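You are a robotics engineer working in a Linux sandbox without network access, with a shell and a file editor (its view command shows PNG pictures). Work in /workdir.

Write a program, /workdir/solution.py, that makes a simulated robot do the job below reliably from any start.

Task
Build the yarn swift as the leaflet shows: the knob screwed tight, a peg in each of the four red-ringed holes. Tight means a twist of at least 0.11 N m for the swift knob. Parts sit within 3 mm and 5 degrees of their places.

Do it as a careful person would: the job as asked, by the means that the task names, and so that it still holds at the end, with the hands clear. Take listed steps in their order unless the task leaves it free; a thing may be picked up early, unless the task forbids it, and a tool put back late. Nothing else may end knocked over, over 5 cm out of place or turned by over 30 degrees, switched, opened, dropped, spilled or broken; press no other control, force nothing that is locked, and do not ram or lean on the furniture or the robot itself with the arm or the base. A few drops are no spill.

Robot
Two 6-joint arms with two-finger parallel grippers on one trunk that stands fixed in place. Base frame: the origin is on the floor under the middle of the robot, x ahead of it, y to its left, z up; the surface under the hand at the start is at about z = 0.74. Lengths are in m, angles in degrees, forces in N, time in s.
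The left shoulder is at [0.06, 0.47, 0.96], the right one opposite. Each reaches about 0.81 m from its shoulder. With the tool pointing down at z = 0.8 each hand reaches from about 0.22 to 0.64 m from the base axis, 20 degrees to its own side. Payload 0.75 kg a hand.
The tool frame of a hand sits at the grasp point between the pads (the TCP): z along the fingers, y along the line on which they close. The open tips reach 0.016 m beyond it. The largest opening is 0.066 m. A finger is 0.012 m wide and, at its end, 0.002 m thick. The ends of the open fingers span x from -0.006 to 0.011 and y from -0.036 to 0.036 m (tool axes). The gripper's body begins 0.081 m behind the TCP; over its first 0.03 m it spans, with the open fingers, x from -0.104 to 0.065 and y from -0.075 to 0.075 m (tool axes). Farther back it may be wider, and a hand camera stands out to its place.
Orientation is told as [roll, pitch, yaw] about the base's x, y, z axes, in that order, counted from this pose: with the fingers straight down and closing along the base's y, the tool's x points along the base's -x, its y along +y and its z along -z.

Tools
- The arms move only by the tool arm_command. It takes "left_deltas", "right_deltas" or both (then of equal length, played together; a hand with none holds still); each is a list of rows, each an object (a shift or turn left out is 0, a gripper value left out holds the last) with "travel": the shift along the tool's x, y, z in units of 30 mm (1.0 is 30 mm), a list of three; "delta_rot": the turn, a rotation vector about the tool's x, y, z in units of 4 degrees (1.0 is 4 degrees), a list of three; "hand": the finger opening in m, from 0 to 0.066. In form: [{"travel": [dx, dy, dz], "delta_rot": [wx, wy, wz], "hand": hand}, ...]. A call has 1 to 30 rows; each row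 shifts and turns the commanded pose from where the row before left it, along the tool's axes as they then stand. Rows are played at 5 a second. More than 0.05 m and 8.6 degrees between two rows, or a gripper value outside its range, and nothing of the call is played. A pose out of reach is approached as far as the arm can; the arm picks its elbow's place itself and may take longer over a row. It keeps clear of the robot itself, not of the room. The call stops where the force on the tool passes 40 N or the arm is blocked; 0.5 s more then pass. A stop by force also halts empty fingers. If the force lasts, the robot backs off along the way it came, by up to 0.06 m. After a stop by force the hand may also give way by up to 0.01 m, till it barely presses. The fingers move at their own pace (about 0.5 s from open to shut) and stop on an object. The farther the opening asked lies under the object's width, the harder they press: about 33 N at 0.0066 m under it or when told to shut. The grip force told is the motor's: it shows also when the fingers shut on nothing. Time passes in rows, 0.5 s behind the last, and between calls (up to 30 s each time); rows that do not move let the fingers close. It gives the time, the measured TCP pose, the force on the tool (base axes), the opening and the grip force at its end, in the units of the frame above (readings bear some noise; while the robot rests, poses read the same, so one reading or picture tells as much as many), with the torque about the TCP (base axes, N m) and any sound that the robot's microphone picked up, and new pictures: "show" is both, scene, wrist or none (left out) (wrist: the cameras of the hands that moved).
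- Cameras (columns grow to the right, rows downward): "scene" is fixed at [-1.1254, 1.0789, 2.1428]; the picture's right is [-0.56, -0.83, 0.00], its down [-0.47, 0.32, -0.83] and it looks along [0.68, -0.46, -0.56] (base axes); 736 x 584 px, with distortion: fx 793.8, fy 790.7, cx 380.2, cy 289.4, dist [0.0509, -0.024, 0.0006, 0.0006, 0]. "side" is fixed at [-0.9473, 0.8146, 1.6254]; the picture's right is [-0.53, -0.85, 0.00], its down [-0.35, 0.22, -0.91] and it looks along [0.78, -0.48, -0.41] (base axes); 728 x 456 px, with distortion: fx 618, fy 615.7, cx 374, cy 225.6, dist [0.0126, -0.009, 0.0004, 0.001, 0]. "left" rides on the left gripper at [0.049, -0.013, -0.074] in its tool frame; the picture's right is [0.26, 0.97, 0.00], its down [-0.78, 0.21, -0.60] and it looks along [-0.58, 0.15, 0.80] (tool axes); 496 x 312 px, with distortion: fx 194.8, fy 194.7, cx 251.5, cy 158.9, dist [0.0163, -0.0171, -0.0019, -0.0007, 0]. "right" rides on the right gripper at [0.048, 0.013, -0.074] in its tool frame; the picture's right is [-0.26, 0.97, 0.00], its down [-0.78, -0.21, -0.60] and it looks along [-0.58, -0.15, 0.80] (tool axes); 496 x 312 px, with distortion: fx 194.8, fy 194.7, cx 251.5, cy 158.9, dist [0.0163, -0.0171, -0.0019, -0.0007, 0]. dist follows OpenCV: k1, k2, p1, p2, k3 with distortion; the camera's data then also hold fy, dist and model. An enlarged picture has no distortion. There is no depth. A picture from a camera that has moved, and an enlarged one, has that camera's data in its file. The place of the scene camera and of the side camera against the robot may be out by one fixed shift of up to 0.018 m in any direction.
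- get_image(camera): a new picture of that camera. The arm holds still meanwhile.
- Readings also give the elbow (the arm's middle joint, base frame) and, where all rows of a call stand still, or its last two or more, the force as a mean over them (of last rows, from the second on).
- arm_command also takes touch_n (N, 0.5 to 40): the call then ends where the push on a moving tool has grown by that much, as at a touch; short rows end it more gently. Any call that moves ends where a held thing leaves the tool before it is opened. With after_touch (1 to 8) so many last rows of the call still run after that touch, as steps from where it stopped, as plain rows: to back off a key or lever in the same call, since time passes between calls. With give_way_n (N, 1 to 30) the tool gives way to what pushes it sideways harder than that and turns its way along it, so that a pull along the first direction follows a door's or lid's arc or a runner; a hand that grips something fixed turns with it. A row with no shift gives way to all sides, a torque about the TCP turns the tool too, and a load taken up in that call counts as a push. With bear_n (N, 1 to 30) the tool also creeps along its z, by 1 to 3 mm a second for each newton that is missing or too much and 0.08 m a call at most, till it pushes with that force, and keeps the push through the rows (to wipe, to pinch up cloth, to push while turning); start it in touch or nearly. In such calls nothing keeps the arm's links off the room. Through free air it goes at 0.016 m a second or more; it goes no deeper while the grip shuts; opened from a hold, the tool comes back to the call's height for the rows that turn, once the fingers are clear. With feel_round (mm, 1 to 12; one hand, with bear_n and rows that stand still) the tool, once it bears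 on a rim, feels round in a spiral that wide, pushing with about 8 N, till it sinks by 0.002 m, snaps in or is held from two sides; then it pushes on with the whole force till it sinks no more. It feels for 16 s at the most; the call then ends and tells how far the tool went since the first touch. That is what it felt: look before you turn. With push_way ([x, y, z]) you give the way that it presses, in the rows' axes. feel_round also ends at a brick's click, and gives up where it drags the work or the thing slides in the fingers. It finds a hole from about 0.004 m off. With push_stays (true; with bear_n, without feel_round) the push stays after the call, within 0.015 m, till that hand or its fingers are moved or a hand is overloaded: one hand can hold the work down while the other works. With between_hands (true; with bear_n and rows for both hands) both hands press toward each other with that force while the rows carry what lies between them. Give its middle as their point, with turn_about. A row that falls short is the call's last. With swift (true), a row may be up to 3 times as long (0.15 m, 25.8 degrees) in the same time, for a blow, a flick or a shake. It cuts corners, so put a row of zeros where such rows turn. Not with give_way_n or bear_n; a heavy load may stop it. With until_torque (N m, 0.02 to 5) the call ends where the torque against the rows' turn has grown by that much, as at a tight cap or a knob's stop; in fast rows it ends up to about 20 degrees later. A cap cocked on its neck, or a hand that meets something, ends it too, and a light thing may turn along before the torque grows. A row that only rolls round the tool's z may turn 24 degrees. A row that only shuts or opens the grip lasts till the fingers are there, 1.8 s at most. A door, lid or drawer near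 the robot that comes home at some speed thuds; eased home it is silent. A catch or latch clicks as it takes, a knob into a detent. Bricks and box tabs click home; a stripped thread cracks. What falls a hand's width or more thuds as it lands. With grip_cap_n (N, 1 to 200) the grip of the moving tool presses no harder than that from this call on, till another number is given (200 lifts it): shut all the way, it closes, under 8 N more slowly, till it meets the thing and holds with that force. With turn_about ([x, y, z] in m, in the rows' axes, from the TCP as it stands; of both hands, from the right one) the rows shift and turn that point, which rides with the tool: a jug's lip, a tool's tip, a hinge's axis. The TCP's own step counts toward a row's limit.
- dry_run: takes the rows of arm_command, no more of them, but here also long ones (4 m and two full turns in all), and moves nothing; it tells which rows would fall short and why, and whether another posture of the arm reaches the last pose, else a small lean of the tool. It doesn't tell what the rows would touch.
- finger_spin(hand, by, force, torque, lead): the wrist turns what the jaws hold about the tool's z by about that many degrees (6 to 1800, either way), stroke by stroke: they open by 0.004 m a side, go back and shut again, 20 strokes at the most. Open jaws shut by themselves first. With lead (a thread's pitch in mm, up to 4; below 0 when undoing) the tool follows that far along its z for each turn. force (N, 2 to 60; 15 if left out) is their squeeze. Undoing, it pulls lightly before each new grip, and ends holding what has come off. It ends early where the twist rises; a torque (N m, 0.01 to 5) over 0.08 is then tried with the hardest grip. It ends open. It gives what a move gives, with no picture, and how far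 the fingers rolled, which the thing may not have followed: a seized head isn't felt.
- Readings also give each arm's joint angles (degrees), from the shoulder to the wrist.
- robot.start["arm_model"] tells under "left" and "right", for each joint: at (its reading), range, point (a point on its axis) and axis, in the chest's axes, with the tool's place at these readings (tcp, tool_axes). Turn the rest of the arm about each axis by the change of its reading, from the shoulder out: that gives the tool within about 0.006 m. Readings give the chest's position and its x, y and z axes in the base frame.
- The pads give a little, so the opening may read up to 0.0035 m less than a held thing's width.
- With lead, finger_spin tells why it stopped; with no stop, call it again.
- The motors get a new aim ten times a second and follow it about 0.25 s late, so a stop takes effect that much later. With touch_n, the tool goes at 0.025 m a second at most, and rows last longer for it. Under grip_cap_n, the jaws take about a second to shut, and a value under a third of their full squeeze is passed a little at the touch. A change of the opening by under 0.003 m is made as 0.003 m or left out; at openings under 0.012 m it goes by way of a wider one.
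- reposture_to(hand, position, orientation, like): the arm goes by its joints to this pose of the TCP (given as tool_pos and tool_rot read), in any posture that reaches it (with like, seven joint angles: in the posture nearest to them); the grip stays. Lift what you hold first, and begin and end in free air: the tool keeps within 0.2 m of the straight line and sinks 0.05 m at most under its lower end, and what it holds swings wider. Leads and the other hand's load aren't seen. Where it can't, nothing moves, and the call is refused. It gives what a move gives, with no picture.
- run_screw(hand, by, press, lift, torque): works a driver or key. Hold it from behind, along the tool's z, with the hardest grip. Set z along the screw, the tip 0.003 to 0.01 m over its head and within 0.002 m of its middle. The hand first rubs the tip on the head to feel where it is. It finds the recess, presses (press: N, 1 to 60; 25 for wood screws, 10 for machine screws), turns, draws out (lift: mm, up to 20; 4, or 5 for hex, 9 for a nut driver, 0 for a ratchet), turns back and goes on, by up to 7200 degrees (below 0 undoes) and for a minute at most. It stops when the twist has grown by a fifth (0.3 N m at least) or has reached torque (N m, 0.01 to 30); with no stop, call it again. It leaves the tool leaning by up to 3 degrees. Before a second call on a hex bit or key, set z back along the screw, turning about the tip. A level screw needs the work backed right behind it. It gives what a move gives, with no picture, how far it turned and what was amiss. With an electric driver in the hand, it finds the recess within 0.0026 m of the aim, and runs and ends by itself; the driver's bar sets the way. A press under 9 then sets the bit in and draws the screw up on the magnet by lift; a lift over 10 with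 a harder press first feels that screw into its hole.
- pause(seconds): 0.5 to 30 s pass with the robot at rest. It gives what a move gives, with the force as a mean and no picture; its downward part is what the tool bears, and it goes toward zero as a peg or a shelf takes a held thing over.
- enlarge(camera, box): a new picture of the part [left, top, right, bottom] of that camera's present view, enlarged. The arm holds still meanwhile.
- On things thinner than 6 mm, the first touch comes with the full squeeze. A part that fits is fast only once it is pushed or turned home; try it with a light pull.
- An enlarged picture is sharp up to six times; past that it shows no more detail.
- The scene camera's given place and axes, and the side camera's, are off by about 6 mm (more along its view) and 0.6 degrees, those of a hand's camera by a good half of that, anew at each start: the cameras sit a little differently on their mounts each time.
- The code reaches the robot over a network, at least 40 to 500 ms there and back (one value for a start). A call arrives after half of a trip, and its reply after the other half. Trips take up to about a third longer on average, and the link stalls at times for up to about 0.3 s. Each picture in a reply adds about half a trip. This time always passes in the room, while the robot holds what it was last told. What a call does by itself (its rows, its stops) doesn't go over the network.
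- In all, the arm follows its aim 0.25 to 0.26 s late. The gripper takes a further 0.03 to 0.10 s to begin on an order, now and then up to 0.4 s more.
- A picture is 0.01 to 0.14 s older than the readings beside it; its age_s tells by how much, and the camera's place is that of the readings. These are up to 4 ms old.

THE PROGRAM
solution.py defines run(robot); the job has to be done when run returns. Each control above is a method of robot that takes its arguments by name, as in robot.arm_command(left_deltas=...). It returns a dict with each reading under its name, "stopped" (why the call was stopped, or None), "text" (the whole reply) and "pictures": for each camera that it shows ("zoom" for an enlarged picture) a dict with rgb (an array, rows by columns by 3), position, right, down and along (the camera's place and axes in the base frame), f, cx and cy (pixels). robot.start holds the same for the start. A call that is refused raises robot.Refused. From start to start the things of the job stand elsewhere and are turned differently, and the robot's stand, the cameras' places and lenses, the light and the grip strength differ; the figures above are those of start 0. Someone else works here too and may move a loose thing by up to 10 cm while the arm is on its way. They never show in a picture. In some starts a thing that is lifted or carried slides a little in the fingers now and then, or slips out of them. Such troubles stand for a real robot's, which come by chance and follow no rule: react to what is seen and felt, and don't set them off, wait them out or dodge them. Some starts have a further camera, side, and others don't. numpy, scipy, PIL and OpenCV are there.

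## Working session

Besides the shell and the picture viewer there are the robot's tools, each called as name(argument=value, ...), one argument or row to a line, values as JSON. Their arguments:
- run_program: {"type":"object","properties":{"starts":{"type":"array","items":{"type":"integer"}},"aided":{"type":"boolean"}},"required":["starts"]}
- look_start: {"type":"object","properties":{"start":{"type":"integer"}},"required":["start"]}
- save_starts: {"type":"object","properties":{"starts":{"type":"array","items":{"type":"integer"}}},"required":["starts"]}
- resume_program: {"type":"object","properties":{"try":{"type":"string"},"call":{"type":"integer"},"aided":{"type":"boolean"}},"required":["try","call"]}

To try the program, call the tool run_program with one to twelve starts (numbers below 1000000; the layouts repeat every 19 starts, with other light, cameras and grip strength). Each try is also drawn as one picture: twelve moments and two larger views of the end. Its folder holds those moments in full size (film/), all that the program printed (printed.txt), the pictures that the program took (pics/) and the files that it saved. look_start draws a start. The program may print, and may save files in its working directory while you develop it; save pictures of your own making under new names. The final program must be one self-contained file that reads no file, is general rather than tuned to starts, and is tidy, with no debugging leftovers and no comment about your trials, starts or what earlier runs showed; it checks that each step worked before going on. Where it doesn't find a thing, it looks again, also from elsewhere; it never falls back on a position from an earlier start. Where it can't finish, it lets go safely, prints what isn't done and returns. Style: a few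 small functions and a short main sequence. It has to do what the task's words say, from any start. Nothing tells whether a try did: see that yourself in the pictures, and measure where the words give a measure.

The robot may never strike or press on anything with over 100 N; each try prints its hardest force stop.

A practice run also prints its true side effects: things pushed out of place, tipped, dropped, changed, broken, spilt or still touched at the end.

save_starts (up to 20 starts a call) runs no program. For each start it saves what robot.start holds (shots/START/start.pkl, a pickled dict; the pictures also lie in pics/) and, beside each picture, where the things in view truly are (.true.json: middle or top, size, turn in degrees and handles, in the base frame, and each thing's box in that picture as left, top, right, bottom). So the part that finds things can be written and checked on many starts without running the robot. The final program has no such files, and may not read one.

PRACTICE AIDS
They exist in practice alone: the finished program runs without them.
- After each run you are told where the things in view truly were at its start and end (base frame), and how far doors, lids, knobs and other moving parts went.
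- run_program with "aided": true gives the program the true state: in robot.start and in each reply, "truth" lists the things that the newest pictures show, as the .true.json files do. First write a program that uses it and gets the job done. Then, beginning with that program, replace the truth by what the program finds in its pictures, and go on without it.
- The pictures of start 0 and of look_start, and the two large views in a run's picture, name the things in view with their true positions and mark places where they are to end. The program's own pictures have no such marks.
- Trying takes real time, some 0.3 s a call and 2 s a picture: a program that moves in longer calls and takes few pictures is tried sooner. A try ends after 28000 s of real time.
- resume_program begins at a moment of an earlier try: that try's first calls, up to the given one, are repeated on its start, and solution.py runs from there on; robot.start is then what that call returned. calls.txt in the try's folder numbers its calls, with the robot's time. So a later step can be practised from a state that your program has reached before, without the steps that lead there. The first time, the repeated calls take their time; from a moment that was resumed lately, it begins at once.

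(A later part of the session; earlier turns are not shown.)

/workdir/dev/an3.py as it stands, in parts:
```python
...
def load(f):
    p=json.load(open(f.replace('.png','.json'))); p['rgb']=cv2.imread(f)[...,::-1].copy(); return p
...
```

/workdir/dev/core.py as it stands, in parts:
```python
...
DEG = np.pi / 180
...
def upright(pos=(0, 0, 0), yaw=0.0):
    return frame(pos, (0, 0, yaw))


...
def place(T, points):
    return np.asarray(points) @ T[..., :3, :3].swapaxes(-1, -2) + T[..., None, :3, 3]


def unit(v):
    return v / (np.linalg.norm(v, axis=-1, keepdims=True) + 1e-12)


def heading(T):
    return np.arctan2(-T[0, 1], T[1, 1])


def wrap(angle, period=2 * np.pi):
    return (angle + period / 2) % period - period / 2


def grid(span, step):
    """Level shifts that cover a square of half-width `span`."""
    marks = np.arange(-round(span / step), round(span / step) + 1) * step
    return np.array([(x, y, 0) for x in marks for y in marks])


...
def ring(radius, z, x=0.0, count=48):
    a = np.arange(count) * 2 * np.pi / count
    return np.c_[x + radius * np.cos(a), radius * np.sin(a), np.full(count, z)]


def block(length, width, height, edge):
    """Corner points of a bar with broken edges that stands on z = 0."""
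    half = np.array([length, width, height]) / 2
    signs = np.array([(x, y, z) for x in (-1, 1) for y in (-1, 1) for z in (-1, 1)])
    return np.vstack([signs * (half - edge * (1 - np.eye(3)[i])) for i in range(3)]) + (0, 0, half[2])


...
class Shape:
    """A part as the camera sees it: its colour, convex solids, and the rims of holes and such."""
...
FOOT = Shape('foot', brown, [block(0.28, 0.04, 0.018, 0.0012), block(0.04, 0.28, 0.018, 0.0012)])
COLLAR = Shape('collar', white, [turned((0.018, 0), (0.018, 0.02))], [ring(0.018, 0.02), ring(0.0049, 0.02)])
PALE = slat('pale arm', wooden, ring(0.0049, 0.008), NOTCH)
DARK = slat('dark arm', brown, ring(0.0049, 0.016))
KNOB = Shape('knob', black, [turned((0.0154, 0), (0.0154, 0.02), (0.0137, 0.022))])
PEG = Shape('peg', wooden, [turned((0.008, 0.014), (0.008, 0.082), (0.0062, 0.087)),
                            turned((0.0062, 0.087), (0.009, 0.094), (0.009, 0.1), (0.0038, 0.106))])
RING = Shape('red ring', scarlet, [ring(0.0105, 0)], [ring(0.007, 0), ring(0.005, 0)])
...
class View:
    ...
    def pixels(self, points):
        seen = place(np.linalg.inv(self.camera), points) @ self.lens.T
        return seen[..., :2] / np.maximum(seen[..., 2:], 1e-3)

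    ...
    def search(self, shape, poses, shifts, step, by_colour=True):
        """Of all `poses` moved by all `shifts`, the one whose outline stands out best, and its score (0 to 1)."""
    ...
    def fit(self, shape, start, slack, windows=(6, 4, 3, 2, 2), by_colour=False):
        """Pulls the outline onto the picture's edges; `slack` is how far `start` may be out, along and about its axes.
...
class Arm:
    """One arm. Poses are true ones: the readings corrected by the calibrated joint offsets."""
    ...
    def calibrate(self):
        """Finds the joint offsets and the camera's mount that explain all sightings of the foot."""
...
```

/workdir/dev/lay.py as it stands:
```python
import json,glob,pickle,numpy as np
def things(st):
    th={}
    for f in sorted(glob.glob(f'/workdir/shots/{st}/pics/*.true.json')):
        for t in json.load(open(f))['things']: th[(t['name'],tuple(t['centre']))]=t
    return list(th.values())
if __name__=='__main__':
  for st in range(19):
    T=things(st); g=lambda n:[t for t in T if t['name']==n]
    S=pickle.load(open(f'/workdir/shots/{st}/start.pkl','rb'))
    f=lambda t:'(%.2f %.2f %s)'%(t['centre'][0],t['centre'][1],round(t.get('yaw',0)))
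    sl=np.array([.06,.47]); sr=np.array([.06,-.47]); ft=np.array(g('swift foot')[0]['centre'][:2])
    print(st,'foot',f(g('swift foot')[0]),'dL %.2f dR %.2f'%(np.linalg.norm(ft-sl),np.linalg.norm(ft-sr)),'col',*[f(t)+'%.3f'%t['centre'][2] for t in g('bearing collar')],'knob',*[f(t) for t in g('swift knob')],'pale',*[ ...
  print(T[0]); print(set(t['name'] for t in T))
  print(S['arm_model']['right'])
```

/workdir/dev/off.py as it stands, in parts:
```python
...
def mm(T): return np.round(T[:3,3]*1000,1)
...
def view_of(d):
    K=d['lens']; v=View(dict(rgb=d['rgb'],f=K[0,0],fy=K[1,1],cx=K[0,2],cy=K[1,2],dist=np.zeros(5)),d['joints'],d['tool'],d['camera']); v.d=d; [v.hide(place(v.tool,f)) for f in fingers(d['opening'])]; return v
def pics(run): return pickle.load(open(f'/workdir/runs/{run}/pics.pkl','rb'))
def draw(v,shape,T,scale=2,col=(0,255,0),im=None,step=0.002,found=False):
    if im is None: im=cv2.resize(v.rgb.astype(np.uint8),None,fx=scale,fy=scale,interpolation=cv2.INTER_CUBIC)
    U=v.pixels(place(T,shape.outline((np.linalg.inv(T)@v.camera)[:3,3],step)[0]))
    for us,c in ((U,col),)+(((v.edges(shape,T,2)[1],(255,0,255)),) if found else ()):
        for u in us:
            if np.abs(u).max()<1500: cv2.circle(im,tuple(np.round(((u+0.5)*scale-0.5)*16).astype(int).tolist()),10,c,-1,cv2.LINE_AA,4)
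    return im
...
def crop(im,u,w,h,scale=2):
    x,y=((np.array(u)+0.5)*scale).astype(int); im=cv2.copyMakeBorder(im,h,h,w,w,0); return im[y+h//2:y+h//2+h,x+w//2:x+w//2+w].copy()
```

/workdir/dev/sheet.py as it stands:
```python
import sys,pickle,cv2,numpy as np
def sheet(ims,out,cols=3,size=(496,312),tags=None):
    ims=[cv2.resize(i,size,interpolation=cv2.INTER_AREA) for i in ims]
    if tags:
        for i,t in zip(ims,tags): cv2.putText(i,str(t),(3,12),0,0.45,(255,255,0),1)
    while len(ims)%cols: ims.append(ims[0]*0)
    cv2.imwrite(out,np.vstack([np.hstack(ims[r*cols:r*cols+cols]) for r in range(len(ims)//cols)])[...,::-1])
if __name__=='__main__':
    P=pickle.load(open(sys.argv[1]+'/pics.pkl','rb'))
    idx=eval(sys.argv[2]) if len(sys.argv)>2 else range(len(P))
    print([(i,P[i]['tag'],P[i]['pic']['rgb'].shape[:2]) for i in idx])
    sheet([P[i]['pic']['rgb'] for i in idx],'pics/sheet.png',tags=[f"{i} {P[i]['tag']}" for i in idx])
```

run_program(
  starts=[0,14],
  aided=true,
)

```text
start 0: the program ran to its end; ended at 536 s after 333 calls; force stops 0; side effects: swift low is still touched; swift knob is still touched; picture: runs/012_start0/film.png
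truly, at the start (base frame, m): swift foot middle [0.417, 0.089, 0.775], turned -92.0 degrees; bearing collar middle [0.508, -0.151, 0.75], turned -64.0 degrees; pale swift arm middle [0.531, 0.39, 0.754], turned 10.0 degrees; dark swift arm middle [0.52, 0.455, 0.754], turned 10.0 degrees; yarn peg middle [0.381, -0.359, 0.803], turned -86.0 degrees; yarn peg middle [0.441, -0.355, 0.803], turned -86.0 degrees; yarn peg middle [0.501, -0.351, 0.803], turned -86.0 degrees; yarn peg middle [0.561, -0.347, 0.803], turned -86.0 degrees; swift knob middle [0.408, -0.162, 0.751], turned 153.0 degrees; peg tray middle [0.469, -0.318, 0.752], turned -86.0 degrees
truly, at the end (base frame, m): swift foot middle [0.421, -0.031, 0.775], turned -135.0 degrees; bearing collar middle [0.421, -0.031, 0.772], turned -94.0 degrees; pale swift arm middle [0.402, -0.032, 0.824], turned 1.0 degrees; dark swift arm middle [0.52, 0.455, 0.754], turned 10.0 degrees; yarn peg middle [0.381, -0.359, 0.803], turned -86.0 degrees; yarn peg middle [0.441, -0.355, 0.803], turned -86.0 degrees; yarn peg middle [0.501, -0.351, 0.803], turned -86.0 degrees; yarn peg middle [0.561, -0.347, 0.803], turned -86.0 degrees; swift knob middle [0.297, -0.55, 1.007], turned 115.0 degrees; peg tray middle [0.469, -0.318, 0.752], turned -86.0 degrees
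TROUBLE the pale arm does not go in

start 14: the program ran to its end; ended at 405 s after 242 calls; force stops 0; side effects: swift low is still touched; swift knob is still touched; swift low does not stay where it was left; picture: runs/012_start14/film.png
truly, at the start (base frame, m): swift foot middle [0.501, 0.08, 0.775], turned 167.0 degrees; bearing collar middle [0.451, -0.319, 0.756], turned 63.0 degrees; pale swift arm middle [0.57, 0.406, 0.754], turned -12.0 degrees; dark swift arm middle [0.583, 0.47, 0.754], turned -12.0 degrees; yarn peg middle [0.436, -0.396, 0.803], turned -86.0 degrees; yarn peg middle [0.496, -0.392, 0.803], turned -86.0 degrees; yarn peg middle [0.556, -0.388, 0.803], turned -86.0 degrees; yarn peg middle [0.615, -0.384, 0.803], turned -86.0 degrees; swift knob middle [0.515, -0.333, 0.757], turned -149.0 degrees; peg tray middle [0.523, -0.355, 0.752], turned -86.0 degrees
truly, at the end (base frame, m): swift foot middle [0.424, -0.031, 0.775], turned 137.0 degrees; bearing collar middle [0.424, -0.03, 0.772], turned 154.0 degrees; pale swift arm middle [0.424, -0.025, 0.834], turned 0.0 degrees; dark swift arm middle [0.583, 0.47, 0.754], turned -12.0 degrees; yarn peg middle [0.436, -0.396, 0.803], turned -86.0 degrees; yarn peg middle [0.496, -0.392, 0.803], turned -86.0 degrees; yarn peg middle [0.556, -0.388, 0.803], turned -86.0 degrees; yarn peg middle [0.615, -0.384, 0.803], turned -86.0 degrees; swift knob middle [0.299, -0.549, 1.008], turned -77.0 degrees; peg tray middle [0.523, -0.355, 0.752], turned -86.0 degrees
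TROUBLE the foot is not where it was
```

```bash
cd /workdir; grep -vE "^   " runs/012_start0/log.txt | grep -v "^foot [0-9]" | cut -c1-170; echo; grep -vE "^   " runs/012_start14/log.txt | grep -v "^foot [0-9]"| cut -c1-170; grep "^foot [0-9]" runs/012_start14/log.txt | cut -c6-14 | tr '\n' ';'; grep -B28 "SEAT collar" runs/012_start0/log.txt | cut -c1-150 | tail -24
```

```text
CAL left [417.2  91.3 740. ] yaw -2.2 tilt [0. 0.] [ 1.36  0.01  0.12 -3.58 -0.17 -0.91] [ 1.96 -1.06 -2.71] [-0.29 -0.56 -0.33] 6.6 9
foot at 0.66 0.91 [419.3 -29.4 740.4] yaw -45.0 tilt [-0.  0.]
CAL right [415.4 -32.1 740. ] yaw 45.9 tilt [0. 0.] [ 0.6  -0.15  0.81 -1.61  0.03 -5.8 ] [ 2.29 -2.83 -3.13] [-0.04 -0.04 -0.1 ] 16.2 9
grip [ 504.  -161.   762.5] yaw 84.8 tilt [-0.9 -9.9]
lying collar 0.97 0.81 [ 502.7 -162.8  739.9] yaw 84.8 tilt [-0.  -0.1]
held collar 0.6 0.75 [ 0.06  0.64 -1.09] [ 0.01 -0.29  0.  ] [ 3.2  1.1 21. ]
held collar 0.51 0.75 [ 0.22  0.51 -1.69] [ 0.08  0.15 -0.  ] [ 3.1  1.  21.6]
held collar 0.55 0.67 [-0.27  0.03 -1.97] [ 0.07  1.28 -0.  ] [ 3.8  1.  23.5]
foot at 0.44 0.79 [415.  -32.4 740.3] yaw 45.9 tilt [0.1 0.1]
SEAT collar nudge 0 left 4.8 off [0.28 0.43] F 8.9
held collar 0.56 0.68 [-0.43 -0.   -1.78] [0.08 1.54 0.  ] [ 4.5  1.  25.1]
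foot at 0.52 0.84 [414.7 -32.9 740.4] yaw 45.9 tilt [ 0.1 -0. ]
SEAT collar nudge 0.0012 left 38.6 off [3.05 0.02] F 11.0
held collar 0.62 0.77 [-0.17  0.08  0.1 ] [ 0.03  0.86 -0.  ] [ 4.7  1.1 25. ]
foot at 0.51 0.83 [415.5 -31.9 740.5] yaw 45.9 tilt [0.1 0. ]
SEAT collar nudge -0.0012 left 1.9 off [-0.06  0.02] F 11.3
grip [ 402.  -164.   762.5] yaw 41.8 tilt [-0. -0.]
lying knob 0.99 0.72 [ 403.5 -162.6  735.9] yaw 41.9 tilt [-0. -0.]
held knob 0.58 0.68 [1.97 1.68 0.6 ] [ 0.02 -0.02 -0.  ] [-1.2  0.6 22.1]
held knob 0.61 0.78 [1.88 1.47 0.75] [-0.01  0.04  0.  ] [-1.1  0.4 22. ]
lying pale arm 0.63 0.9 [528.9 391.1 745.2] yaw 9.5 tilt [0.4 0. ]
held pale arm 0.58 0.85 [ 0.37 -0.06 -0.77] [0.1  0.24 0.12] [-23.2   0.4  28.3]
held pale arm 0.57 0.85 [ 0.52 -0.05 -0.87] [0.04 0.2  0.09] [-23.3   0.4  28.5]
held pale arm 0.38 0.51 [11.7  -0.07  0.53] [-0.06 -0.25 -0.16] [-34.7   0.3  31.1]
foot at 0.16 0.48 [420.8 -28.6 740.7] yaw -45.0 tilt [-0.  -0.1]
SEAT pale arm nudge 0 left 15.0 off [-2.77 -2.71] F 9.1
held pale arm 0.23 0.38 [ 7.4  -0.71  4.02] [ 0.02 -0.28 -0.82] [-42.9  -0.4  29.1]
foot at 0.21 0.55 [420.7 -28.6 740.6] yaw -45.0 tilt [ 0. -0.]
SEAT pale arm nudge 0.0012 left 17.3 off [ 0.58 -1.74] F 11.0
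held pale arm 0.33 0.45 [-3.45  0.14  1.61] [ 0.03 -0.17  0.11] [-40.   -0.2  26.7]
foot at 0.27 0.61 [420.8 -28.7 740.9] yaw -45.1 tilt [0.1 0.1]
SEAT pale arm nudge -0.0012 left 18.8 off [-1.03 -1.79] F 8.6
held pale arm 0.33 0.45 [0.09 0.02 0.2 ] [-0.03  0.37  0.04] [-40.1  -0.2  26.5]
foot at 0.27 0.58 [420.8 -28.6 740.7] yaw -45.1 tilt [0.1 0.1]
SEAT pale arm nudge 0.0024 left 21.4 off [ 3.17 -1.54] F 9.3
held pale arm 0.32 0.43 [ 1.09  0.03 -0.67] [-0.04  0.2   0.03] [-41.   -0.2  27.4]
foot at 0.25 0.57 [420.4 -28.7 740.8] yaw -45.1 tilt [0.1 0.1]
SEAT pale arm nudge -0.0024 left 18.0 off [-1.54 -1.82] F 9.6
TROUBLE the pale arm does not go in

CAL left [500.3  81.  740. ] yaw 77.2 tilt [0. 0.] [ 0.37  0.1   0.32 -0.98 -0.63 -0.56] [-4.1  -2.04  2.63] [-0.14  0.15  0.15] 24.5 9
foot at 0.66 0.94 [422.5 -29.4 741.3] yaw -43.3 tilt [0.1 0.1]
CAL right [425.2 -31.  740. ] yaw 47.3 tilt [0. 0.] [-0.34 -0.32  0.77  0.92 -1.49  0.75] [-3.09 -5.31 -8.31] [-0.17  0.18  0.17] 19.0 9
grip [ 451.  -319.   768.5] yaw -38.9 tilt [-15.3  12.3]
lying collar 0.98 0.89 [ 450.5 -318.8  744.8] yaw -38.9 tilt [-0.  0.]
held collar 0.54 0.88 [-0.17  2.02 -0.59] [-0.05  0.06  0.  ] [ 7.3 -0.1 21.2]
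held collar 0.5 0.89 [-0.62  2.07 -0.36] [-0.06  0.48 -0.  ] [ 7.7 -0.  20.9]
held collar 0.56 0.8 [ 0.53  0.06 -0.48] [-0.04 -0.18 -0.  ] [ 7.3  0.  21.5]
foot at 0.34 0.74 [425.2 -31.6 740.3] yaw 47.4 tilt [0.  0.1]
SEAT collar nudge 0 left 37.8 off [0.54 0.34] F 9.5
held collar 0.58 0.84 [-0.16  0.03  0.14] [-0.01  0.   -0.  ] [ 7.4  0.1 21.3]
foot at 0.39 0.77 [425.2 -31.7 740.7] yaw 47.4 tilt [0.  0.1]
SEAT collar nudge 0.0012 left 38.4 off [ 1.1  -0.75] F 8.9
held collar 0.57 0.82 [ 0.08 -0.01 -0.07] [-0.    0.08 -0.  ] [ 7.4  0.1 21.4]
foot at 0.36 0.76 [426.3 -30.9 740.4] yaw 47.4 tilt [0.1 0.2]
SEAT collar nudge -0.0012 left 1.9 off [-0.67 -0.46] F 10.4
grip [ 513.  -333.   768.5] yaw -73.2 tilt [-0. -0.]
lying knob 0.98 0.81 [ 515.9 -333.2  741.4] yaw -73.1 tilt [-0.  0.]
held knob 0.43 0.51 [-0.15 -0.82  1.44] [0.02 0.   0.  ] [ 0.3 -0.2 20.1]
held knob 0.54 0.79 [-0.48 -1.02  1.69] [ 0.05 -0.04  0.  ] [ 0.7 -0.4 19.9]
lying pale arm 0.61 0.92 [568.  407.  744.3] yaw -11.7 tilt [ 0.4 -0. ]
held pale arm 0.56 0.84 [ 0.04  0.66 -0.85] [ 0.09  0.33 -0.03] [-25.6   0.8  27.4]
held pale arm 0.54 0.82 [-0.19  0.58 -0.71] [0.04 0.4  0.  ] [-25.4   0.7  27.2]
held pale arm 0.44 0.57 [ 0.49  0.06 -0.3 ] [ 0.11 -0.01 -0.07] [-25.8   0.8  27.7]
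foot at 0.13 0.37 [423.4 -28.9 740.7] yaw -43.4 tilt [-0. -0.]
TROUBLE the foot is not where it was
0.56 0.89;0.52 0.92;0.56 0.83;0.61 0.92;0.51 0.92;0.38 0.74;0.51 0.86;0.72 0.94;0.62 0.91;0.49 0.74;0.58 0.68;0.53 0.91;0.63 0.91;0.58 0.76;0.29 0.56;0.55 0.63;0.62 0.8 ;0.52 0.77;   r 280.6 at [414.9 -33.4 830.2] yaw 51.0 tilt [ -9.  -10.7] lag [ -4.3  -0.6 -10.2] [-0.4 -1.1  0.2  0.3 -0.5 -0.5] F [1.8, 3.0, 1.0] open 0.0333  
   r 281.9 at [414.7 -33.9 828.6] yaw 50.9 tilt [ -9.1 -10.8] lag [-4.4 -0.9 -9.3] [-0.4 -0.9 -0.   0.4 -0.4 -0.6] F [2.6, 2.8, 0.4] open 0.0333  
   r 283.3 at [415.2 -33.5 828.5] yaw 50.9 tilt [ -9.2 -10.9] lag [-3.9 -0.4 -6.9] [-0.4 -0.7  0.1  0.4 -0.5 -0.6] F [0.3, 0.3, 1.8] open 0.0333  
   r 284.7 at [415.8 -33.3 828.2] yaw 50.9 tilt [ -9.3 -11.1] lag [-3.2  0.1 -4.7] [-0.3 -0.6  0.2  0.3 -0.6 -0.5] F [0.4, 1.1, 2.5] open 0.0333  
   r 286.1 at [415.  -34.  824.7] yaw 50.9 tilt [ -9.3 -11.1] lag [-3.5 -0.  -5.7] [-0.3 -0.6  0.1  0.3 -0.4 -0.5] F [0.8, 0.6, 2.0] open 0.0333  
   r 287.5 at [415.2 -33.9 822.9] yaw 50.9 tilt [ -9.3 -11.1] lag [-3.2  0.1 -5. ] [-0.3 -0.6  0.2  0.3 -0.6 -0.4] F [0.4, -0.2, 2.7] open 0.0333  
   r 288.9 at [414.9 -34.5 821. ] yaw 50.9 tilt [ -9.3 -11.2] lag [-3.5 -0.3 -4.4] [-0.3 -0.4 -0.   0.3 -0.4 -0.6] F [1.7, 1.7, 2.1] open 0.0333  
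   r 290.3 at [414.8 -34.7 817.3] yaw 50.9 tilt [ -9.3 -11.1] lag [-3.5 -0.5 -5.5] [-0.3 -0.5 -0.   0.3 -0.4 -0.5] F [0.0, -0.2, 2.1] open 0.0333  
   r 291.6 at [415.  -34.4 815.1] yaw 50.8 tilt [ -9.3 -11.1] lag [-3.3 -0.2 -5.2] [-0.3 -0.6  0.1  0.3 -0.5 -0.6] F [-0.2, -0.5, 3.4] open 0.0333  
   r 293.0 at [415.  -34.5 812.3] yaw 50.8 tilt [ -9.3 -11.1] lag [-3.3 -0.3 -5.6] [-0.3 -0.6  0.1  0.3 -0.4 -0.6] F [0.8, 1.5, 1.8] open 0.0333  
   r 294.4 at [415.  -34.5 809.9] yaw 50.8 tilt [ -9.3 -11.1] lag [-3.4 -0.3 -5.5] [-0.3 -0.6  0.1  0.3 -0.4 -0.6] F [-0.9, 0.2, 1.3] open 0.0333  
   r 295.8 at [414.9 -34.2 807.6] yaw 50.8 tilt [ -9.2 -11.2] lag [-3.4 -0.  -5.3] [-0.3 -0.6  0.2  0.1 -0.5 -0.5] F [-0.1, 0.2, 2.0] open 0.0333  
   r 297.1 at [414.9 -34.5 805.6] yaw 50.8 tilt [ -9.3 -11.3] lag [-3.4 -0.3 -4.8] [-0.3 -0.4 -0.   0.1 -0.3 -0.5] F [0.1, 1.1, 1.3] open 0.0333  
   r 298.5 at [414.6 -34.7 802.4] yaw 50.8 tilt [ -9.2 -11.2] lag [-3.7 -0.5 -5.5] [-0.3 -0.5 -0.   0.1 -0.4 -0.5] F [-0.3, -0.4, 0.6] open 0.0333  
   r 299.9 at [414.8 -34.6 800.5] yaw 50.8 tilt [ -9.2 -11.2] lag [-3.6 -0.4 -4.9] [-0.3 -0.5  0.1  0.1 -0.5 -0.4] F [0.6, 0.2, 1.8] open 0.0333  
   r 301.3 at [414.7 -34.5 797.3] yaw 50.9 tilt [ -9.2 -11.3] lag [-3.6 -0.3 -5.6] [-0.3 -0.5 -0.   0.1 -0.2 -0.4] F [1.6, 2.6, 1.7] open 0.0333  
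   r 302.6 at [414.5 -34.8 795.2] yaw 50.9 tilt [ -9.2 -11.2] lag [-3.8 -0.6 -5.2] [-0.3 -0.5 -0.   0.1 -0.4 -0.4] F [-0.9, -0.6, 2.4] open 0.0333  
   r 304.0 at [414.7 -34.7 792.7] yaw 50.9 tilt [ -9.2 -11.2] lag [-3.6 -0.5 -5.1] [-0.3 -0.5  0.   0.1 -0.4 -0.4] F [0.3, 0.9, 1.3] open 0.0333  
   r 305.4 at [414.6 -34.9 789.6] yaw 50.9 tilt [ -9.2 -11.2] lag [-3.8 -0.7 -5.7] [-0.3 -0.5 -0.1  0.1 -0.3 -0.4] F [-0.3, -0.5, 2.1] open 0.0333  
   r 306.8 at [414.7 -34.8 787.1] yaw 50.9 tilt [ -9.2 -11.2] lag [-3.6 -0.6 -5.8] [-0.3 -0.6  0.   0.1 -0.4 -0.3] F [0.6, 0.7, 2.3] open 0.0333  
   r 308.2 at [415.  -34.7 786. ] yaw 50.9 tilt [ -9.2 -11.3] lag [-3.3 -0.5 -4.4] [-0.2 -0.4  0.   0.1 -0.4 -0.3] F [0.0, 1.5, 7.1] open 0.0333  
   r 309.6 at [415.  -34.6 785.9] yaw 51.0 tilt [ -9.3 -11.4] lag [-3.3 -0.4 -2. ] [-0.2 -0.1 -0.   0.  -0.5 -0.2] F [-0.8, -0.5, 8.0] open 0.0333  
   r 310.9 at [415.1 -34.2 785.8] yaw 51.0 tilt [ -9.3 -11.5] lag [-3.2  0.   0.4] [-0.3  0.1  0.   0.1 -0.7 -0.2] F [-2.9, -2.2, 11.3] open 0.0333  
SEAT collar nudge -0.0012 left 1.9 off [-0.06  0.02] F 11.3
```

```bash
cd /workdir; cat >> dev/off.py <<'E'
SH={s.name:s for s in (FOOT,COLLAR,PALE,DARK,KNOB,PEG,RING)}
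def overlay(d,scale=4,size=(480,400),at=None):
    v=view_of(d); im=cv2.resize((255*(v.rgb/255.)**0.75).astype(np.uint8),None,fx=scale,fy=scale,interpolation=cv2.INTER_CUBIC); c=at
    for k in ('held','lying'):
        if k in d:
            n,T,_=d[k]; im=draw(v,SH[n],T,scale,im=im,step=0.003); c=v.pixels(place(T,[0,0,0.01]))[0] if c is None else c
    if 'goal' in d:
        for u in v.pixels(place(d['goal'],ring(0.0045,0,count=16))): cv2.circle(im,tuple(((u+.5)*scale-.5).round().astype(int).tolist()),1,(255,0,0),-1)
    return crop(im,(250,120) if c is None else c,*size,scale)
E
cat > dev/ov.py <<'E'
exec(open('/workdir/dev/off.py').read())
if len(sys.argv)<3:
    P=pics(sys.argv[1]); print(' '.join(f"{i}:{p['tag']}{'H' if 'held' in p else ''}{'L' if 'lying' in p else ''}{'G' if 'goal' in p else ''}" for i,p in enumerate(P) if p['tag']!='foot'))
else:
    ims=[];tags=[]; sc=float(os.environ.get('S',4))
    for run,idx in zip(sys.argv[1::2],sys.argv[2::2]):
        P=pics(run)
        for i in eval(idx): ims.append(overlay(P[i],sc,(440,360))); tags.append(f"{run[4:]} {i} {P[i]['tag']}")
    sheet(ims,'/workdir/pics/sheet.png',size=(440,360),tags=tags)
E
python3 dev/ov.py 012_start0; python3 dev/ov.py 012_start14; python3 dev/ov.py 012_start0 "[25,26,31,32,38,39]" 012_start14 "[26,27,-1]"
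```

```text
9:draw 19:scanR 20:scanR 21:scanR 22:collar 23:collarL 24:collarH 25:collarH 26:collarHG 27:collar 28:collarHG 29:collar 30:collarHG 31:collar 32:collar 33:knob 34:knobL 35:knobH 36:knobH 37:scanL 38:scanL 39:paleL 40:paleH 41:paleH 42:paleHG 43:pale 44:paleHG 45:pale 46:paleHG 47:pale 48:paleHG 49:pale 50:paleHG 51:pale
9:draw 19:scanR 20:scanR 21:scanR 22:collar 23:collarL 24:collarH 25:collarH 26:collarHG 27:collar 28:collarHG 29:collar 30:collarHG 31:collar 32:collar 33:knob 34:knobL 35:knobH 36:knobH 37:scanL 38:scanL 39:paleL 40:paleH 41:paleH 42:paleH
```

View /workdir/pics/sheet.png

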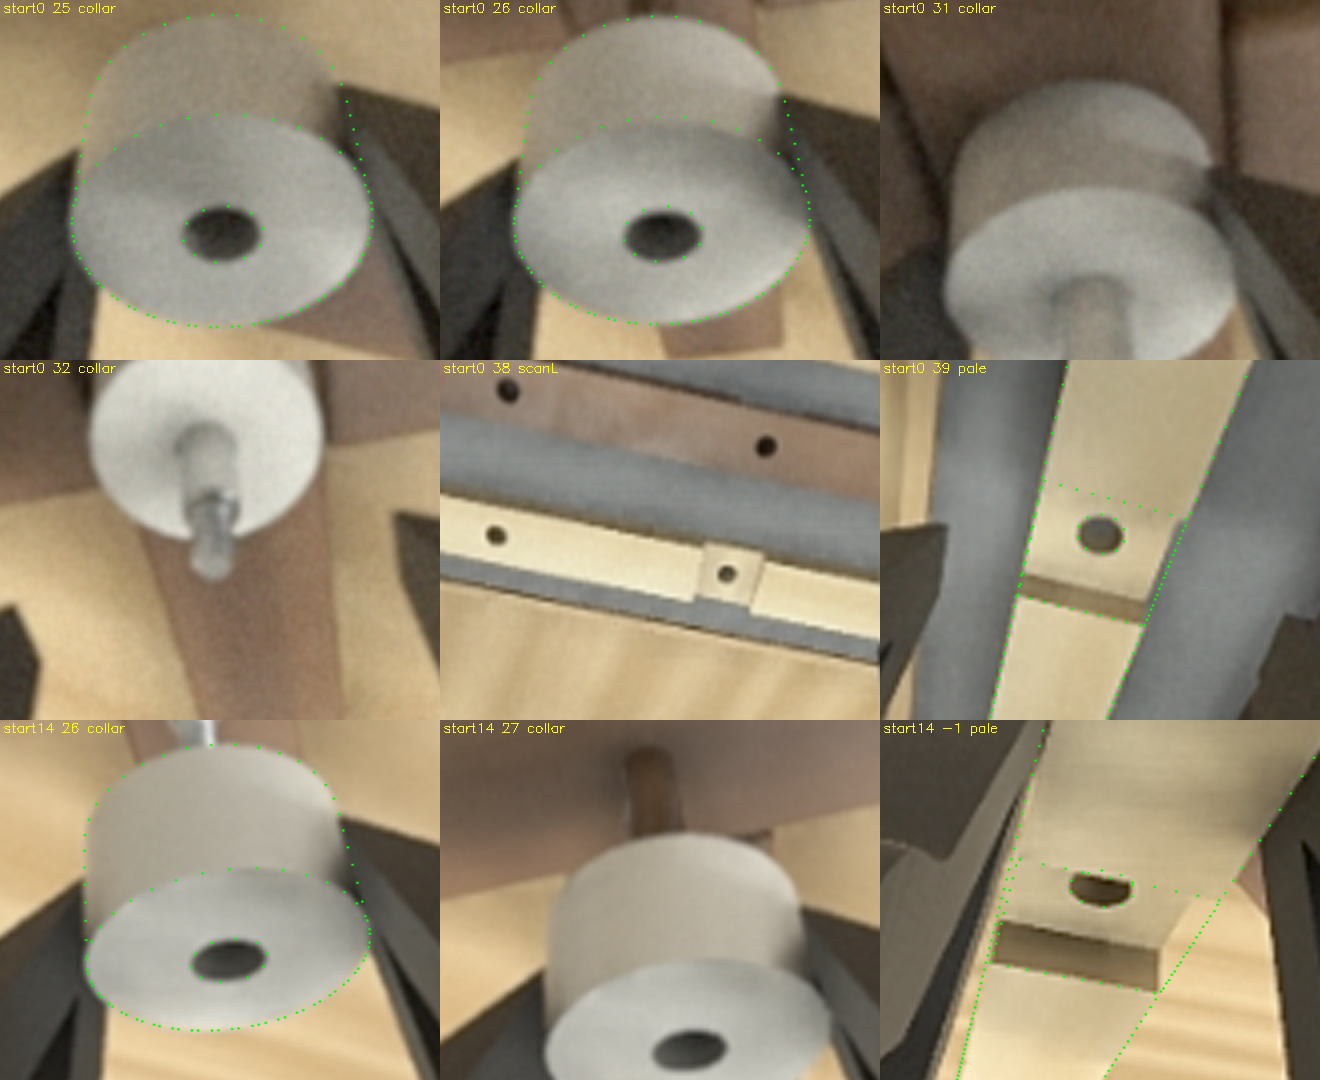

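```bash
cd /workdir; cat > /tmp/t3.py <<'E'
exec(open('/workdir/dev/off.py').read())
P=pics('012_start0'); sheet([P[i]['rgb'] for i in (41,42,43)],'pics/sheet.png',tags=[41,42,43])
class RB: pass
for st,side,idx in ((0,'left',range(0,9)),(0,'right',range(10,19)),(14,'left',range(0,9))):
    P=pics(f'012_start{st}'); rb=RB(); rb.start=pickle.load(open(f'shots/{st}/start.pkl','rb'))
    for h,e,w,l in ((0.018,0.0012,.04,.28),(0.02,0.0012,.04,.28),(0.022,0.0012,.04,.28),(0.022,0.002,.04,.28),(0.022,0.0003,.04,.28)):
        F=Shape('f',brown,[block(l,w,h,e),block(w,l,h,e)]); A=Arm(rb,side); sh=[]
        for i in idx:
            v=view_of(P[i]); near=upright((0.417,0.089,0.74) if (st,side)==(0,'left') else (0.5,0.08,0.74) if st==14 else (0.418,-0.03,.74))
            sc,T=v.search(F,[near@upright(yaw=y*DEG) for y in range(0,90,5)],grid(0.04,0.008),0.01)
            T,s=v.fit(F,T,[.02]*3+[.1]*3,(12,8,6,4,3,2,2),True); sh.append(s)
            if A.sightings:
                T=min((T@upright(yaw=k*np.pi/2) for k in range(4)),key=lambda X:abs(wrap(heading(X)-y0)))
            else: y0=heading(T)
            A.sightings.append((v.joints,np.linalg.inv(v.camera)@T))
        f,sol=A.calibrate(); print(st,side,h,e,round(np.mean(sh),3),round(sol.cost,1),mm(f),np.degrees(A.offsets),sol.x[6:9]*1000)
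E
python3 /tmp/t3.py
```

```text
0 left 0.018 0.0012 0.897 6.6 [417.2  91.3 740. ] [ 1.36  0.01  0.13 -3.58 -0.17 -0.91] [ 1.96 -1.06 -2.71]
0 left 0.02 0.0012 0.88 9.1 [417.4  90.7 740. ] [ 1.33 -0.01  0.18 -3.51 -0.33 -1.37] [ 2.    0.16 -5.19]
0 left 0.022 0.0012 0.815 26.7 [417.4  90.9 740. ] [ 1.31 -0.13 -0.08 -3.43  0.13 -0.02] [ 3.03  0.23 -5.96]
0 left 0.022 0.002 0.859 13.4 [417.6  90.7 740. ] [ 1.34 -0.04 -0.14 -3.52  0.1  -0.53] [ 2.76 -0.52 -4.66]
0 left 0.022 0.0003 0.812 49.8 [417.5  89.7 740. ] [ 1.23  0.27  0.08 -3.24 -0.53 -1.48] [  1.88   3.72 -10.78]
0 right 0.018 0.0012 0.789 16.2 [415.4 -32.1 740. ] [ 0.6  -0.15  0.81 -1.61  0.03 -5.8 ] [ 2.29 -2.8  -3.15]
0 right 0.02 0.0012 0.774 15.9 [415.6 -31.5 740. ] [ 0.6  -0.2   0.73 -1.63  0.06 -5.84] [ 2.4  -2.22 -4.65]
0 right 0.022 0.0012 0.761 21.2 [416.  -30.7 740. ] [ 0.6  -0.12  0.41 -1.63  0.23 -5.68] [ 2.44 -1.81 -5.98]
0 right 0.022 0.002 0.789 15.7 [416.  -30.9 740. ] [ 0.6  -0.14  0.44 -1.64  0.24 -5.7 ] [ 2.37 -2.28 -4.75]
0 right 0.022 0.0003 0.715 27.2 [416.7 -30.  740. ] [ 0.61  0.    0.3  -1.67  0.09 -5.57] [ 2.64 -0.49 -8.17]
14 left 0.018 0.0012 0.883 26.8 [500.3  81.  740. ] [ 0.37  0.1   0.32 -0.98 -0.63 -0.56] [-4.1  -2.05  2.64]
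14 left 0.02 0.0012 0.853 35.8 [500.5  81.1 740. ] [ 0.38  0.07  0.24 -1.   -0.53 -0.4 ] [-3.4  -1.37  0.88]
14 left 0.022 0.0012 0.77 48.7 [500.4  81.4 740. ] [ 0.39 -0.14  0.46 -1.02 -0.62 -0.33] [-2.78 -0.76 -0.93]
14 left 0.022 0.002 0.846 38.0 [500.6  81.  740. ] [ 0.38  0.03  0.18 -1.   -0.47 -0.4 ] [-3.33 -1.28  0.41]
14 left 0.022 0.0003 0.733 48.2 [499.7  82.4 740. ] [ 0.4  -0.49  0.62 -1.04 -0.36 -0.94] [-2.6  -1.8  -0.67]
```

View /workdir/pics/sheet.png

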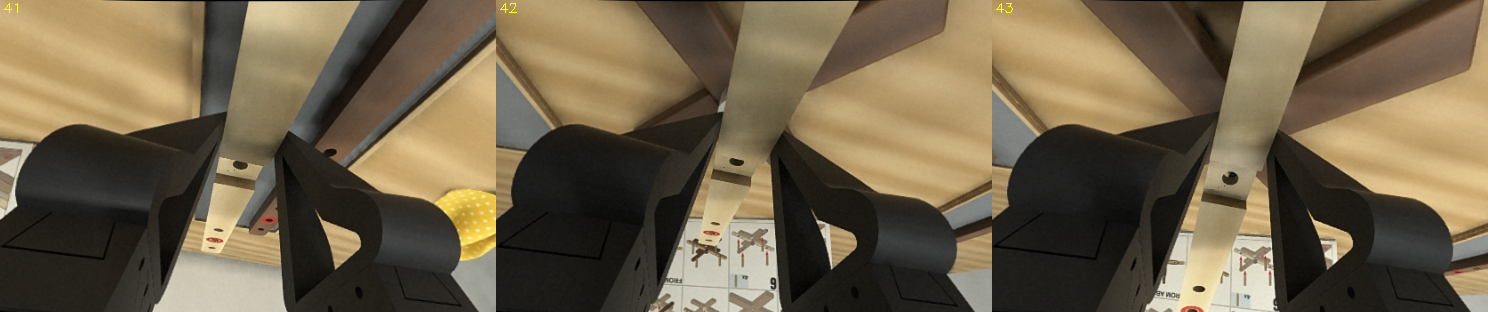

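```bash
cd /workdir; cat > /tmp/t4.py <<'E'
exec(open('/workdir/dev/off.py').read())
ims=[]
for st,i,near in ((14,8,(0.5003,0.081,77.2)),(14,4,(0.5003,0.081,77.2)),(14,5,(0.5003,0.081,77.2)),(0,8,(0.4172,0.0913,-2.2))):
    P=pics(f'012_start{st}'); v=view_of(P[i]); T,s=v.fit(FOOT,upright((*near[:2],0.74),near[2]*DEG),[.02]*3+[.1]*3,(8,6,4,3,2,2),True)
    im=cv2.resize((255*(v.rgb/255.)**0.6).astype(np.uint8),None,fx=3,fy=3,interpolation=cv2.INTER_CUBIC)
    im=draw(v,FOOT,T,3,im=im,step=0.012); ims.append(crop(im,v.pixels(place(T,[0,0,0.02]))[0],760,380,3))
sheet(ims,'pics/sheet.png',cols=2,size=(760,380))
E
python3 /tmp/t4.py
```

```text
(no output)
```

View /workdir/pics/sheet.png

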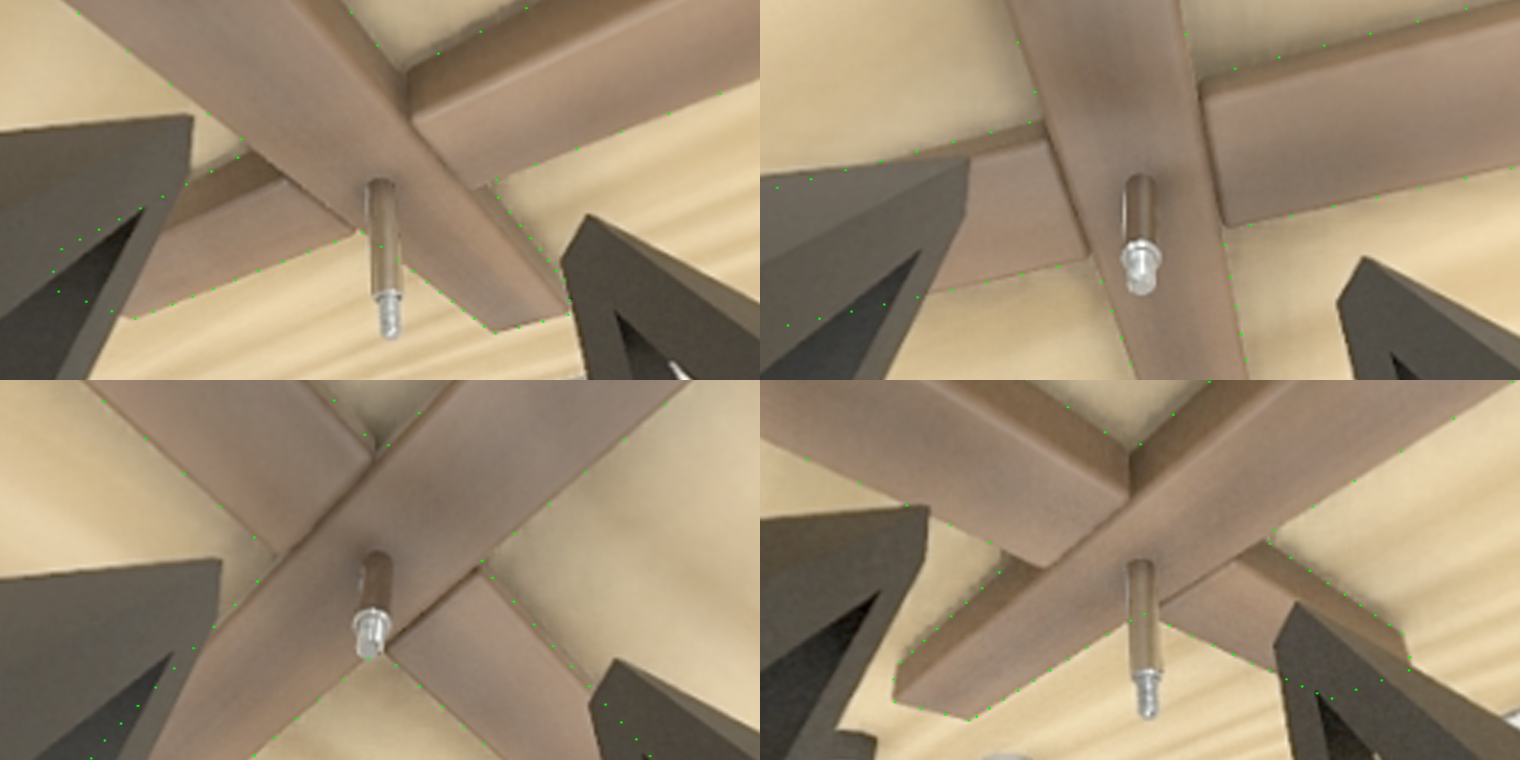

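```bash
cd /workdir; cat > /tmp/t3.py <<'E'
exec(open('/workdir/dev/off.py').read())
def rblock(length,width,height,r):
    half=np.array([length,width,height])/2
    ball=unit(np.array([(x,y,z) for x in (0,1,2) for y in (0,1,2) for z in (0,1,2)][1:],float))
    signs = np.array([(x, y, z) for x in (-1, 1) for y in (-1, 1) for z in (-1, 1)])
    return (signs[:,None]*(half-r+r*ball)).reshape(-1,3)+(0,0,half[2])
class RB: pass
sets=[]
for run,side,idx,near in (('012_start0','left',range(0,9),(0.417,0.089)),('012_start0','right',range(10,19),(.418,-.03)),('012_start14','left',range(0,9),(.5,.08)),('012_start14','right',range(10,19),(.424,-.03))):
    P=pics(run); rb=RB(); rb.start=pickle.load(open(f"shots/{run[9:]}/start.pkl",'rb')); L=[]
    for i in idx:
        v=view_of(P[i]); sc,T=v.search(FOOT,[upright((*near,.74),y*DEG) for y in range(0,90,5)],grid(0.04,0.008),0.01); T,s=v.fit(FOOT,T,[.02]*3+[.1]*3,(12,8,6,4,3,2,2),True)
        if L: T=min((T@upright(yaw=k*np.pi/2) for k in range(4)),key=lambda X:abs(wrap(heading(X)-heading(L[0][1]))))
        L.append((v,T))
    sets.append((rb,side,L))
for h,e,w,l in ((0.018,0.002,.04,.28),(0.022,0.003,.04,.28),(0.022,0.004,.04,.28),(0.022,0.005,.04,.28),(0.02,0.003,.04,.28),(0.02,0.004,.04,.28),(0.022,0.004,.0394,.2794),(0.022,0.003,.0394,.2794)):
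    F=Shape('f',brown,[rblock(l,w,h,e),rblock(w,l,h,e)]); out=[]
    for rb,side,L in sets:
        A=Arm(rb,side); sh=[]
        for v,T in L:
            T,s=v.fit(F,T,[.02]*3+[.1]*3,(4,3,2,2),True); sh.append(s); A.sightings.append((v.joints,np.linalg.inv(v.camera)@T))
        f,sol=A.calibrate(); out.append(f'{np.mean(sh):.3f} {sol.cost:5.1f} {sol.x[8]*1000:5.1f}')
    print(h,e,w,' | '.join(out))
E
python3 /tmp/t3.py
```

```text
0.018 0.002 0.04 0.894   5.8  -2.3 | 0.787  15.6  -2.5 | 0.882  22.7   3.2 | 0.747  19.5  -7.6
0.022 0.003 0.04 0.893  16.2  -5.7 | 0.807  12.8  -4.7 | 0.868  35.8  -1.0 | 0.747  29.5  -9.1
0.022 0.004 0.04 0.907   7.4  -4.0 | 0.794  10.7  -2.9 | 0.882  25.0   1.8 | 0.763  23.5  -8.3
0.022 0.005 0.04 0.897   6.6  -2.5 | 0.807   8.0  -2.7 | 0.886  23.5   3.4 | 0.757  17.8  -7.3
0.02 0.003 0.04 0.911   5.4  -3.0 | 0.796  12.9  -2.8 | 0.896  25.0   2.7 | 0.762  19.9  -8.4
0.02 0.004 0.04 0.894   6.7  -1.3 | 0.794  14.4  -2.0 | 0.890  23.4   3.9 | 0.749  17.1  -6.7
0.022 0.004 0.0394 0.892  10.8  -2.8 | 0.776  20.1  -1.8 | 0.889  24.7   3.3 | 0.751  20.7  -7.5
0.022 0.003 0.0394 0.898  13.3  -4.6 | 0.794  12.8  -2.9 | 0.875  26.5   1.2 | 0.750  23.8  -8.4
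```

```bash
cd /workdir; grep -m1 -B17 "SEAT pale" runs/012_start0/log.txt | cut -c1-140; grep -m1 -B12 "SEAT collar" runs/012_start14/log.txt | cut -c1-140; python3 - <<'E'
import pickle,numpy as np
for st in (0,14):
    R=pickle.load(open(f'/workdir/runs/012_start{st}/rec.pkl','rb')); f=[]
    for a,b in zip(R,R[1:]):
        dz=b['T'][2,3]-a['T'][2,3]; dc=b['cmd'][2,3]-a['cmd'][2,3]
        if -0.013<dc<-0.002 and dz<-0.0015 and b['tag']!='pale': f.append(b['force'][2])
    print(np.percentile(f,[0,10,50,90,97,100]).round(1),len(f))
E
```

```text
   l 406.2 at [381.9 -27.6 832.9] yaw 0.7 tilt [-14.9  -0.7] lag [  2.2   6.  -16.2] [ 0.4 -1.7  0.2  0.2 -0.4 -0.2] F [5.8, -8.8, 2.4] open
   l 407.6 at [381.8 -27.7 832.9] yaw 0.5 tilt [-14.8  -0.6] lag [  4.    7.1 -16.2] [ 0.6 -1.8  0.5  0.2 -0.7 -0. ] F [4.9, -6.6, 0.6] open
   l 409.0 at [380.8 -28.2 832.7] yaw 0.4 tilt [-14.8  -0.5] lag [  4.8   7.6 -16.4] [ 0.7 -1.9  0.6  0.2 -0.8  0.1] F [2.3, -1.5, 0.0] open
   l 410.4 at [380.  -28.7 832.1] yaw 0.2 tilt [-15.1  -0.2] lag [  5.1   7.8 -16.9] [ 0.6 -1.8  0.2  0.5 -0.4 -0.1] F [5.9, -7.7, 2.3] open
   l 411.7 at [379.5 -28.9 832.1] yaw 0.0 tilt [-15.1   0.1] lag [  5.3   7.9 -17. ] [ 0.7 -1.5 -0.3  0.5  0.2 -0. ] F [7.3, -10.3, 1.5] ope
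   l 413.1 at [376.9 -29.  831.4] yaw -0.1 tilt [-14.7   0.1] lag [  3.    7.9 -15.3] [ 0.6 -1.2 -0.6  0.2  0.   0.2] F [-2.3, 6.3, -0.5] op
   l 414.5 at [374.2 -30.7 831.6] yaw -0.2 tilt [-14.6   0.1] lag [ -0.6   6.2 -12.6] [ 0.2 -1.  -0.4 -0.  -0.5  0.1] F [-2.0, 3.1, 0.0] ope
   l 415.9 at [374.2 -31.4 831.3] yaw -0.4 tilt [-14.7   0.4] lag [ -3.6   4.4 -10.4] [-0.1 -0.7 -0.6 -0.  -0.4 -0. ] F [-3.8, 4.9, 0.7] ope
   l 417.3 at [375.5 -31.9 831.2] yaw -0.6 tilt [-14.7   0.6] lag [-5.2  2.2 -7.9] [-0.4 -0.6 -0.3 -0.  -0.6 -0.1] F [-5.6, 7.0, 3.3] open 0
   l 418.6 at [376.9 -32.9 831. ] yaw -0.7 tilt [-14.8   1. ] lag [-5.9 -0.8 -5.7] [-0.5 -0.7  0.4 -0.1 -0.8 -0.1] F [-0.6, -1.9, 5.0] open 
   l 420.0 at [375.7 -31.5 822.6] yaw -1.5 tilt [-14.8   1.2] lag [ -8.4  -2.1 -11.6] [-0.8 -1.  -0.2 -0.1  0.1  0.3] F [3.9, -9.7, 2.9] ope
   l 421.4 at [375.9 -31.2 820.6] yaw -1.8 tilt [-14.8   1.3] lag [-10.2  -4.  -11.1] [-1.  -1.1  0.  -0.2  0.1  0.5] F [3.2, -9.3, 3.2] ope
   l 422.9 at [375.7 -29.8 817.6] yaw -2.0 tilt [-14.7   1.3] lag [-12.3  -4.9 -11.6] [-1.2 -1.1 -0.  -0.2  0.1  0.4] F [2.2, -9.3, 2.0] ope
   l 424.3 at [375.8 -29.9 816.4] yaw -2.2 tilt [-14.7   1.4] lag [-14.1  -6.3 -10.2] [-1.4 -1.   0.1 -0.2 -0.1  0.4] F [1.1, -8.1, 2.9] ope
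   l 425.7 at [376.2 -29.6 815.4] yaw -2.3 tilt [-14.7   1.5] lag [-15.5  -7.6  -8.8] [-1.6 -0.9  0.2 -0.3 -0.2  0.4] F [0.2, -6.3, 4.1] ope
   l 427.1 at [376.5 -29.4 814.7] yaw -2.5 tilt [-14.7   1.8] lag [-16.8  -8.8  -7. ] [-1.7 -0.7  0.1 -0.4 -0.2  0.5] F [0.2, -8.0, 7.2] ope
   l 428.5 at [376.5 -29.3 814.7] yaw -2.6 tilt [-14.8   2. ] lag [-18.3 -10.1  -4.5] [-1.9 -0.4  0.  -0.4 -0.2  0.4] F [-0.3, -7.4, 9.1] op
SEAT pale arm nudge 0 left 15.0 off [-2.77 -2.71] F 9.1
   r 201.1 at [426.3 -32.3 834.9] yaw 50.1 tilt [-12.4 -15.3] lag [-3.1 -2.3 -4.8] [-0.1 -0.2 -0.5 -0.  -0.2  0.1] F [-0.9, 0.1, 2.7] open 0
   r 202.4 at [426.1 -32.6 833.5] yaw 50.1 tilt [-12.4 -15.4] lag [-2.3 -2.7 -6.2] [ 0.1 -0.4 -0.4 -0.3 -0.1  0.4] F [-0.2, -0.8, 2.0] open 
   r 203.8 at [426.  -32.6 833.2] yaw 50.0 tilt [-12.3 -15.3] lag [-1.6 -3.1 -6.5] [ 0.2 -0.5 -0.2 -0.4 -0.3  0.4] F [-1.4, -1.1, 2.1] open 
   r 205.1 at [424.8 -31.3 832.6] yaw 50.0 tilt [-12.7 -15.2] lag [-2.1 -2.2 -7.1] [-0.1 -0.6 -0.2  0.2 -0.1 -0.2] F [0.7, 1.2, 2.0] open 0.
   r 206.4 at [424.9 -31.1 832.3] yaw 50.0 tilt [-12.9 -15.2] lag [-2.  -2.  -4.9] [-0.1 -0.3 -0.2  0.4 -0.3 -0.3] F [1.4, 1.2, 3.3] open 0.
   r 207.8 at [425.3 -31.2 828.2] yaw 50.0 tilt [-12.8 -15.3] lag [-1.6 -2.  -6.5] [-0.  -0.5 -0.2  0.2 -0.1 -0.2] F [1.0, 0.5, 2.1] open 0.
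   r 209.1 at [424.3 -32.1 824.2] yaw 50.0 tilt [-12.7 -15.1] lag [-2.5 -2.9 -8. ] [-0.1 -0.5 -0.4  0.2 -0.1 -0.2] F [1.3, 0.4, 0.8] open 0.
   r 210.5 at [424.6 -31.9 823.4] yaw 50.0 tilt [-12.7 -15.2] lag [-2.3 -2.7 -6.3] [-0.1 -0.4 -0.4  0.2 -0.2 -0.2] F [-0.8, -0.3, 1.7] open 
   r 211.8 at [424.8 -31.5 820.5] yaw 50.0 tilt [-12.7 -15.2] lag [-2.1 -2.3 -6.7] [-0.1 -0.5 -0.2  0.2 -0.2 -0.2] F [-0.1, -0.2, 1.6] open 
   r 213.1 at [424.7 -31.5 819.6] yaw 50.0 tilt [-12.8 -15.3] lag [-2.2 -2.3 -5.1] [-0.1 -0.3 -0.3  0.2 -0.2 -0.2] F [0.1, 0.8, 1.6] open 0.
   r 214.5 at [424.9 -31.4 818.9] yaw 49.9 tilt [-12.9 -15.3] lag [-2.  -2.2 -3.3] [-0.1 -0.1 -0.3  0.4 -0.3 -0.4] F [-2.2, -2.8, 6.8] open 
   r 215.8 at [424.9 -31.4 818.8] yaw 49.9 tilt [-12.9 -15.3] lag [-2.  -2.3 -0.9] [-0.1  0.1 -0.2  0.4 -0.6 -0.4] F [-2.7, -5.6, 9.5] open 
SEAT collar nudge 0 left 37.8 off [0.54 0.34] F 9.5
[-2.6  1.   2.1  3.   6.2  7.4] 80
[-3.4  0.8  2.   2.8  3.6  4.9] 71
```

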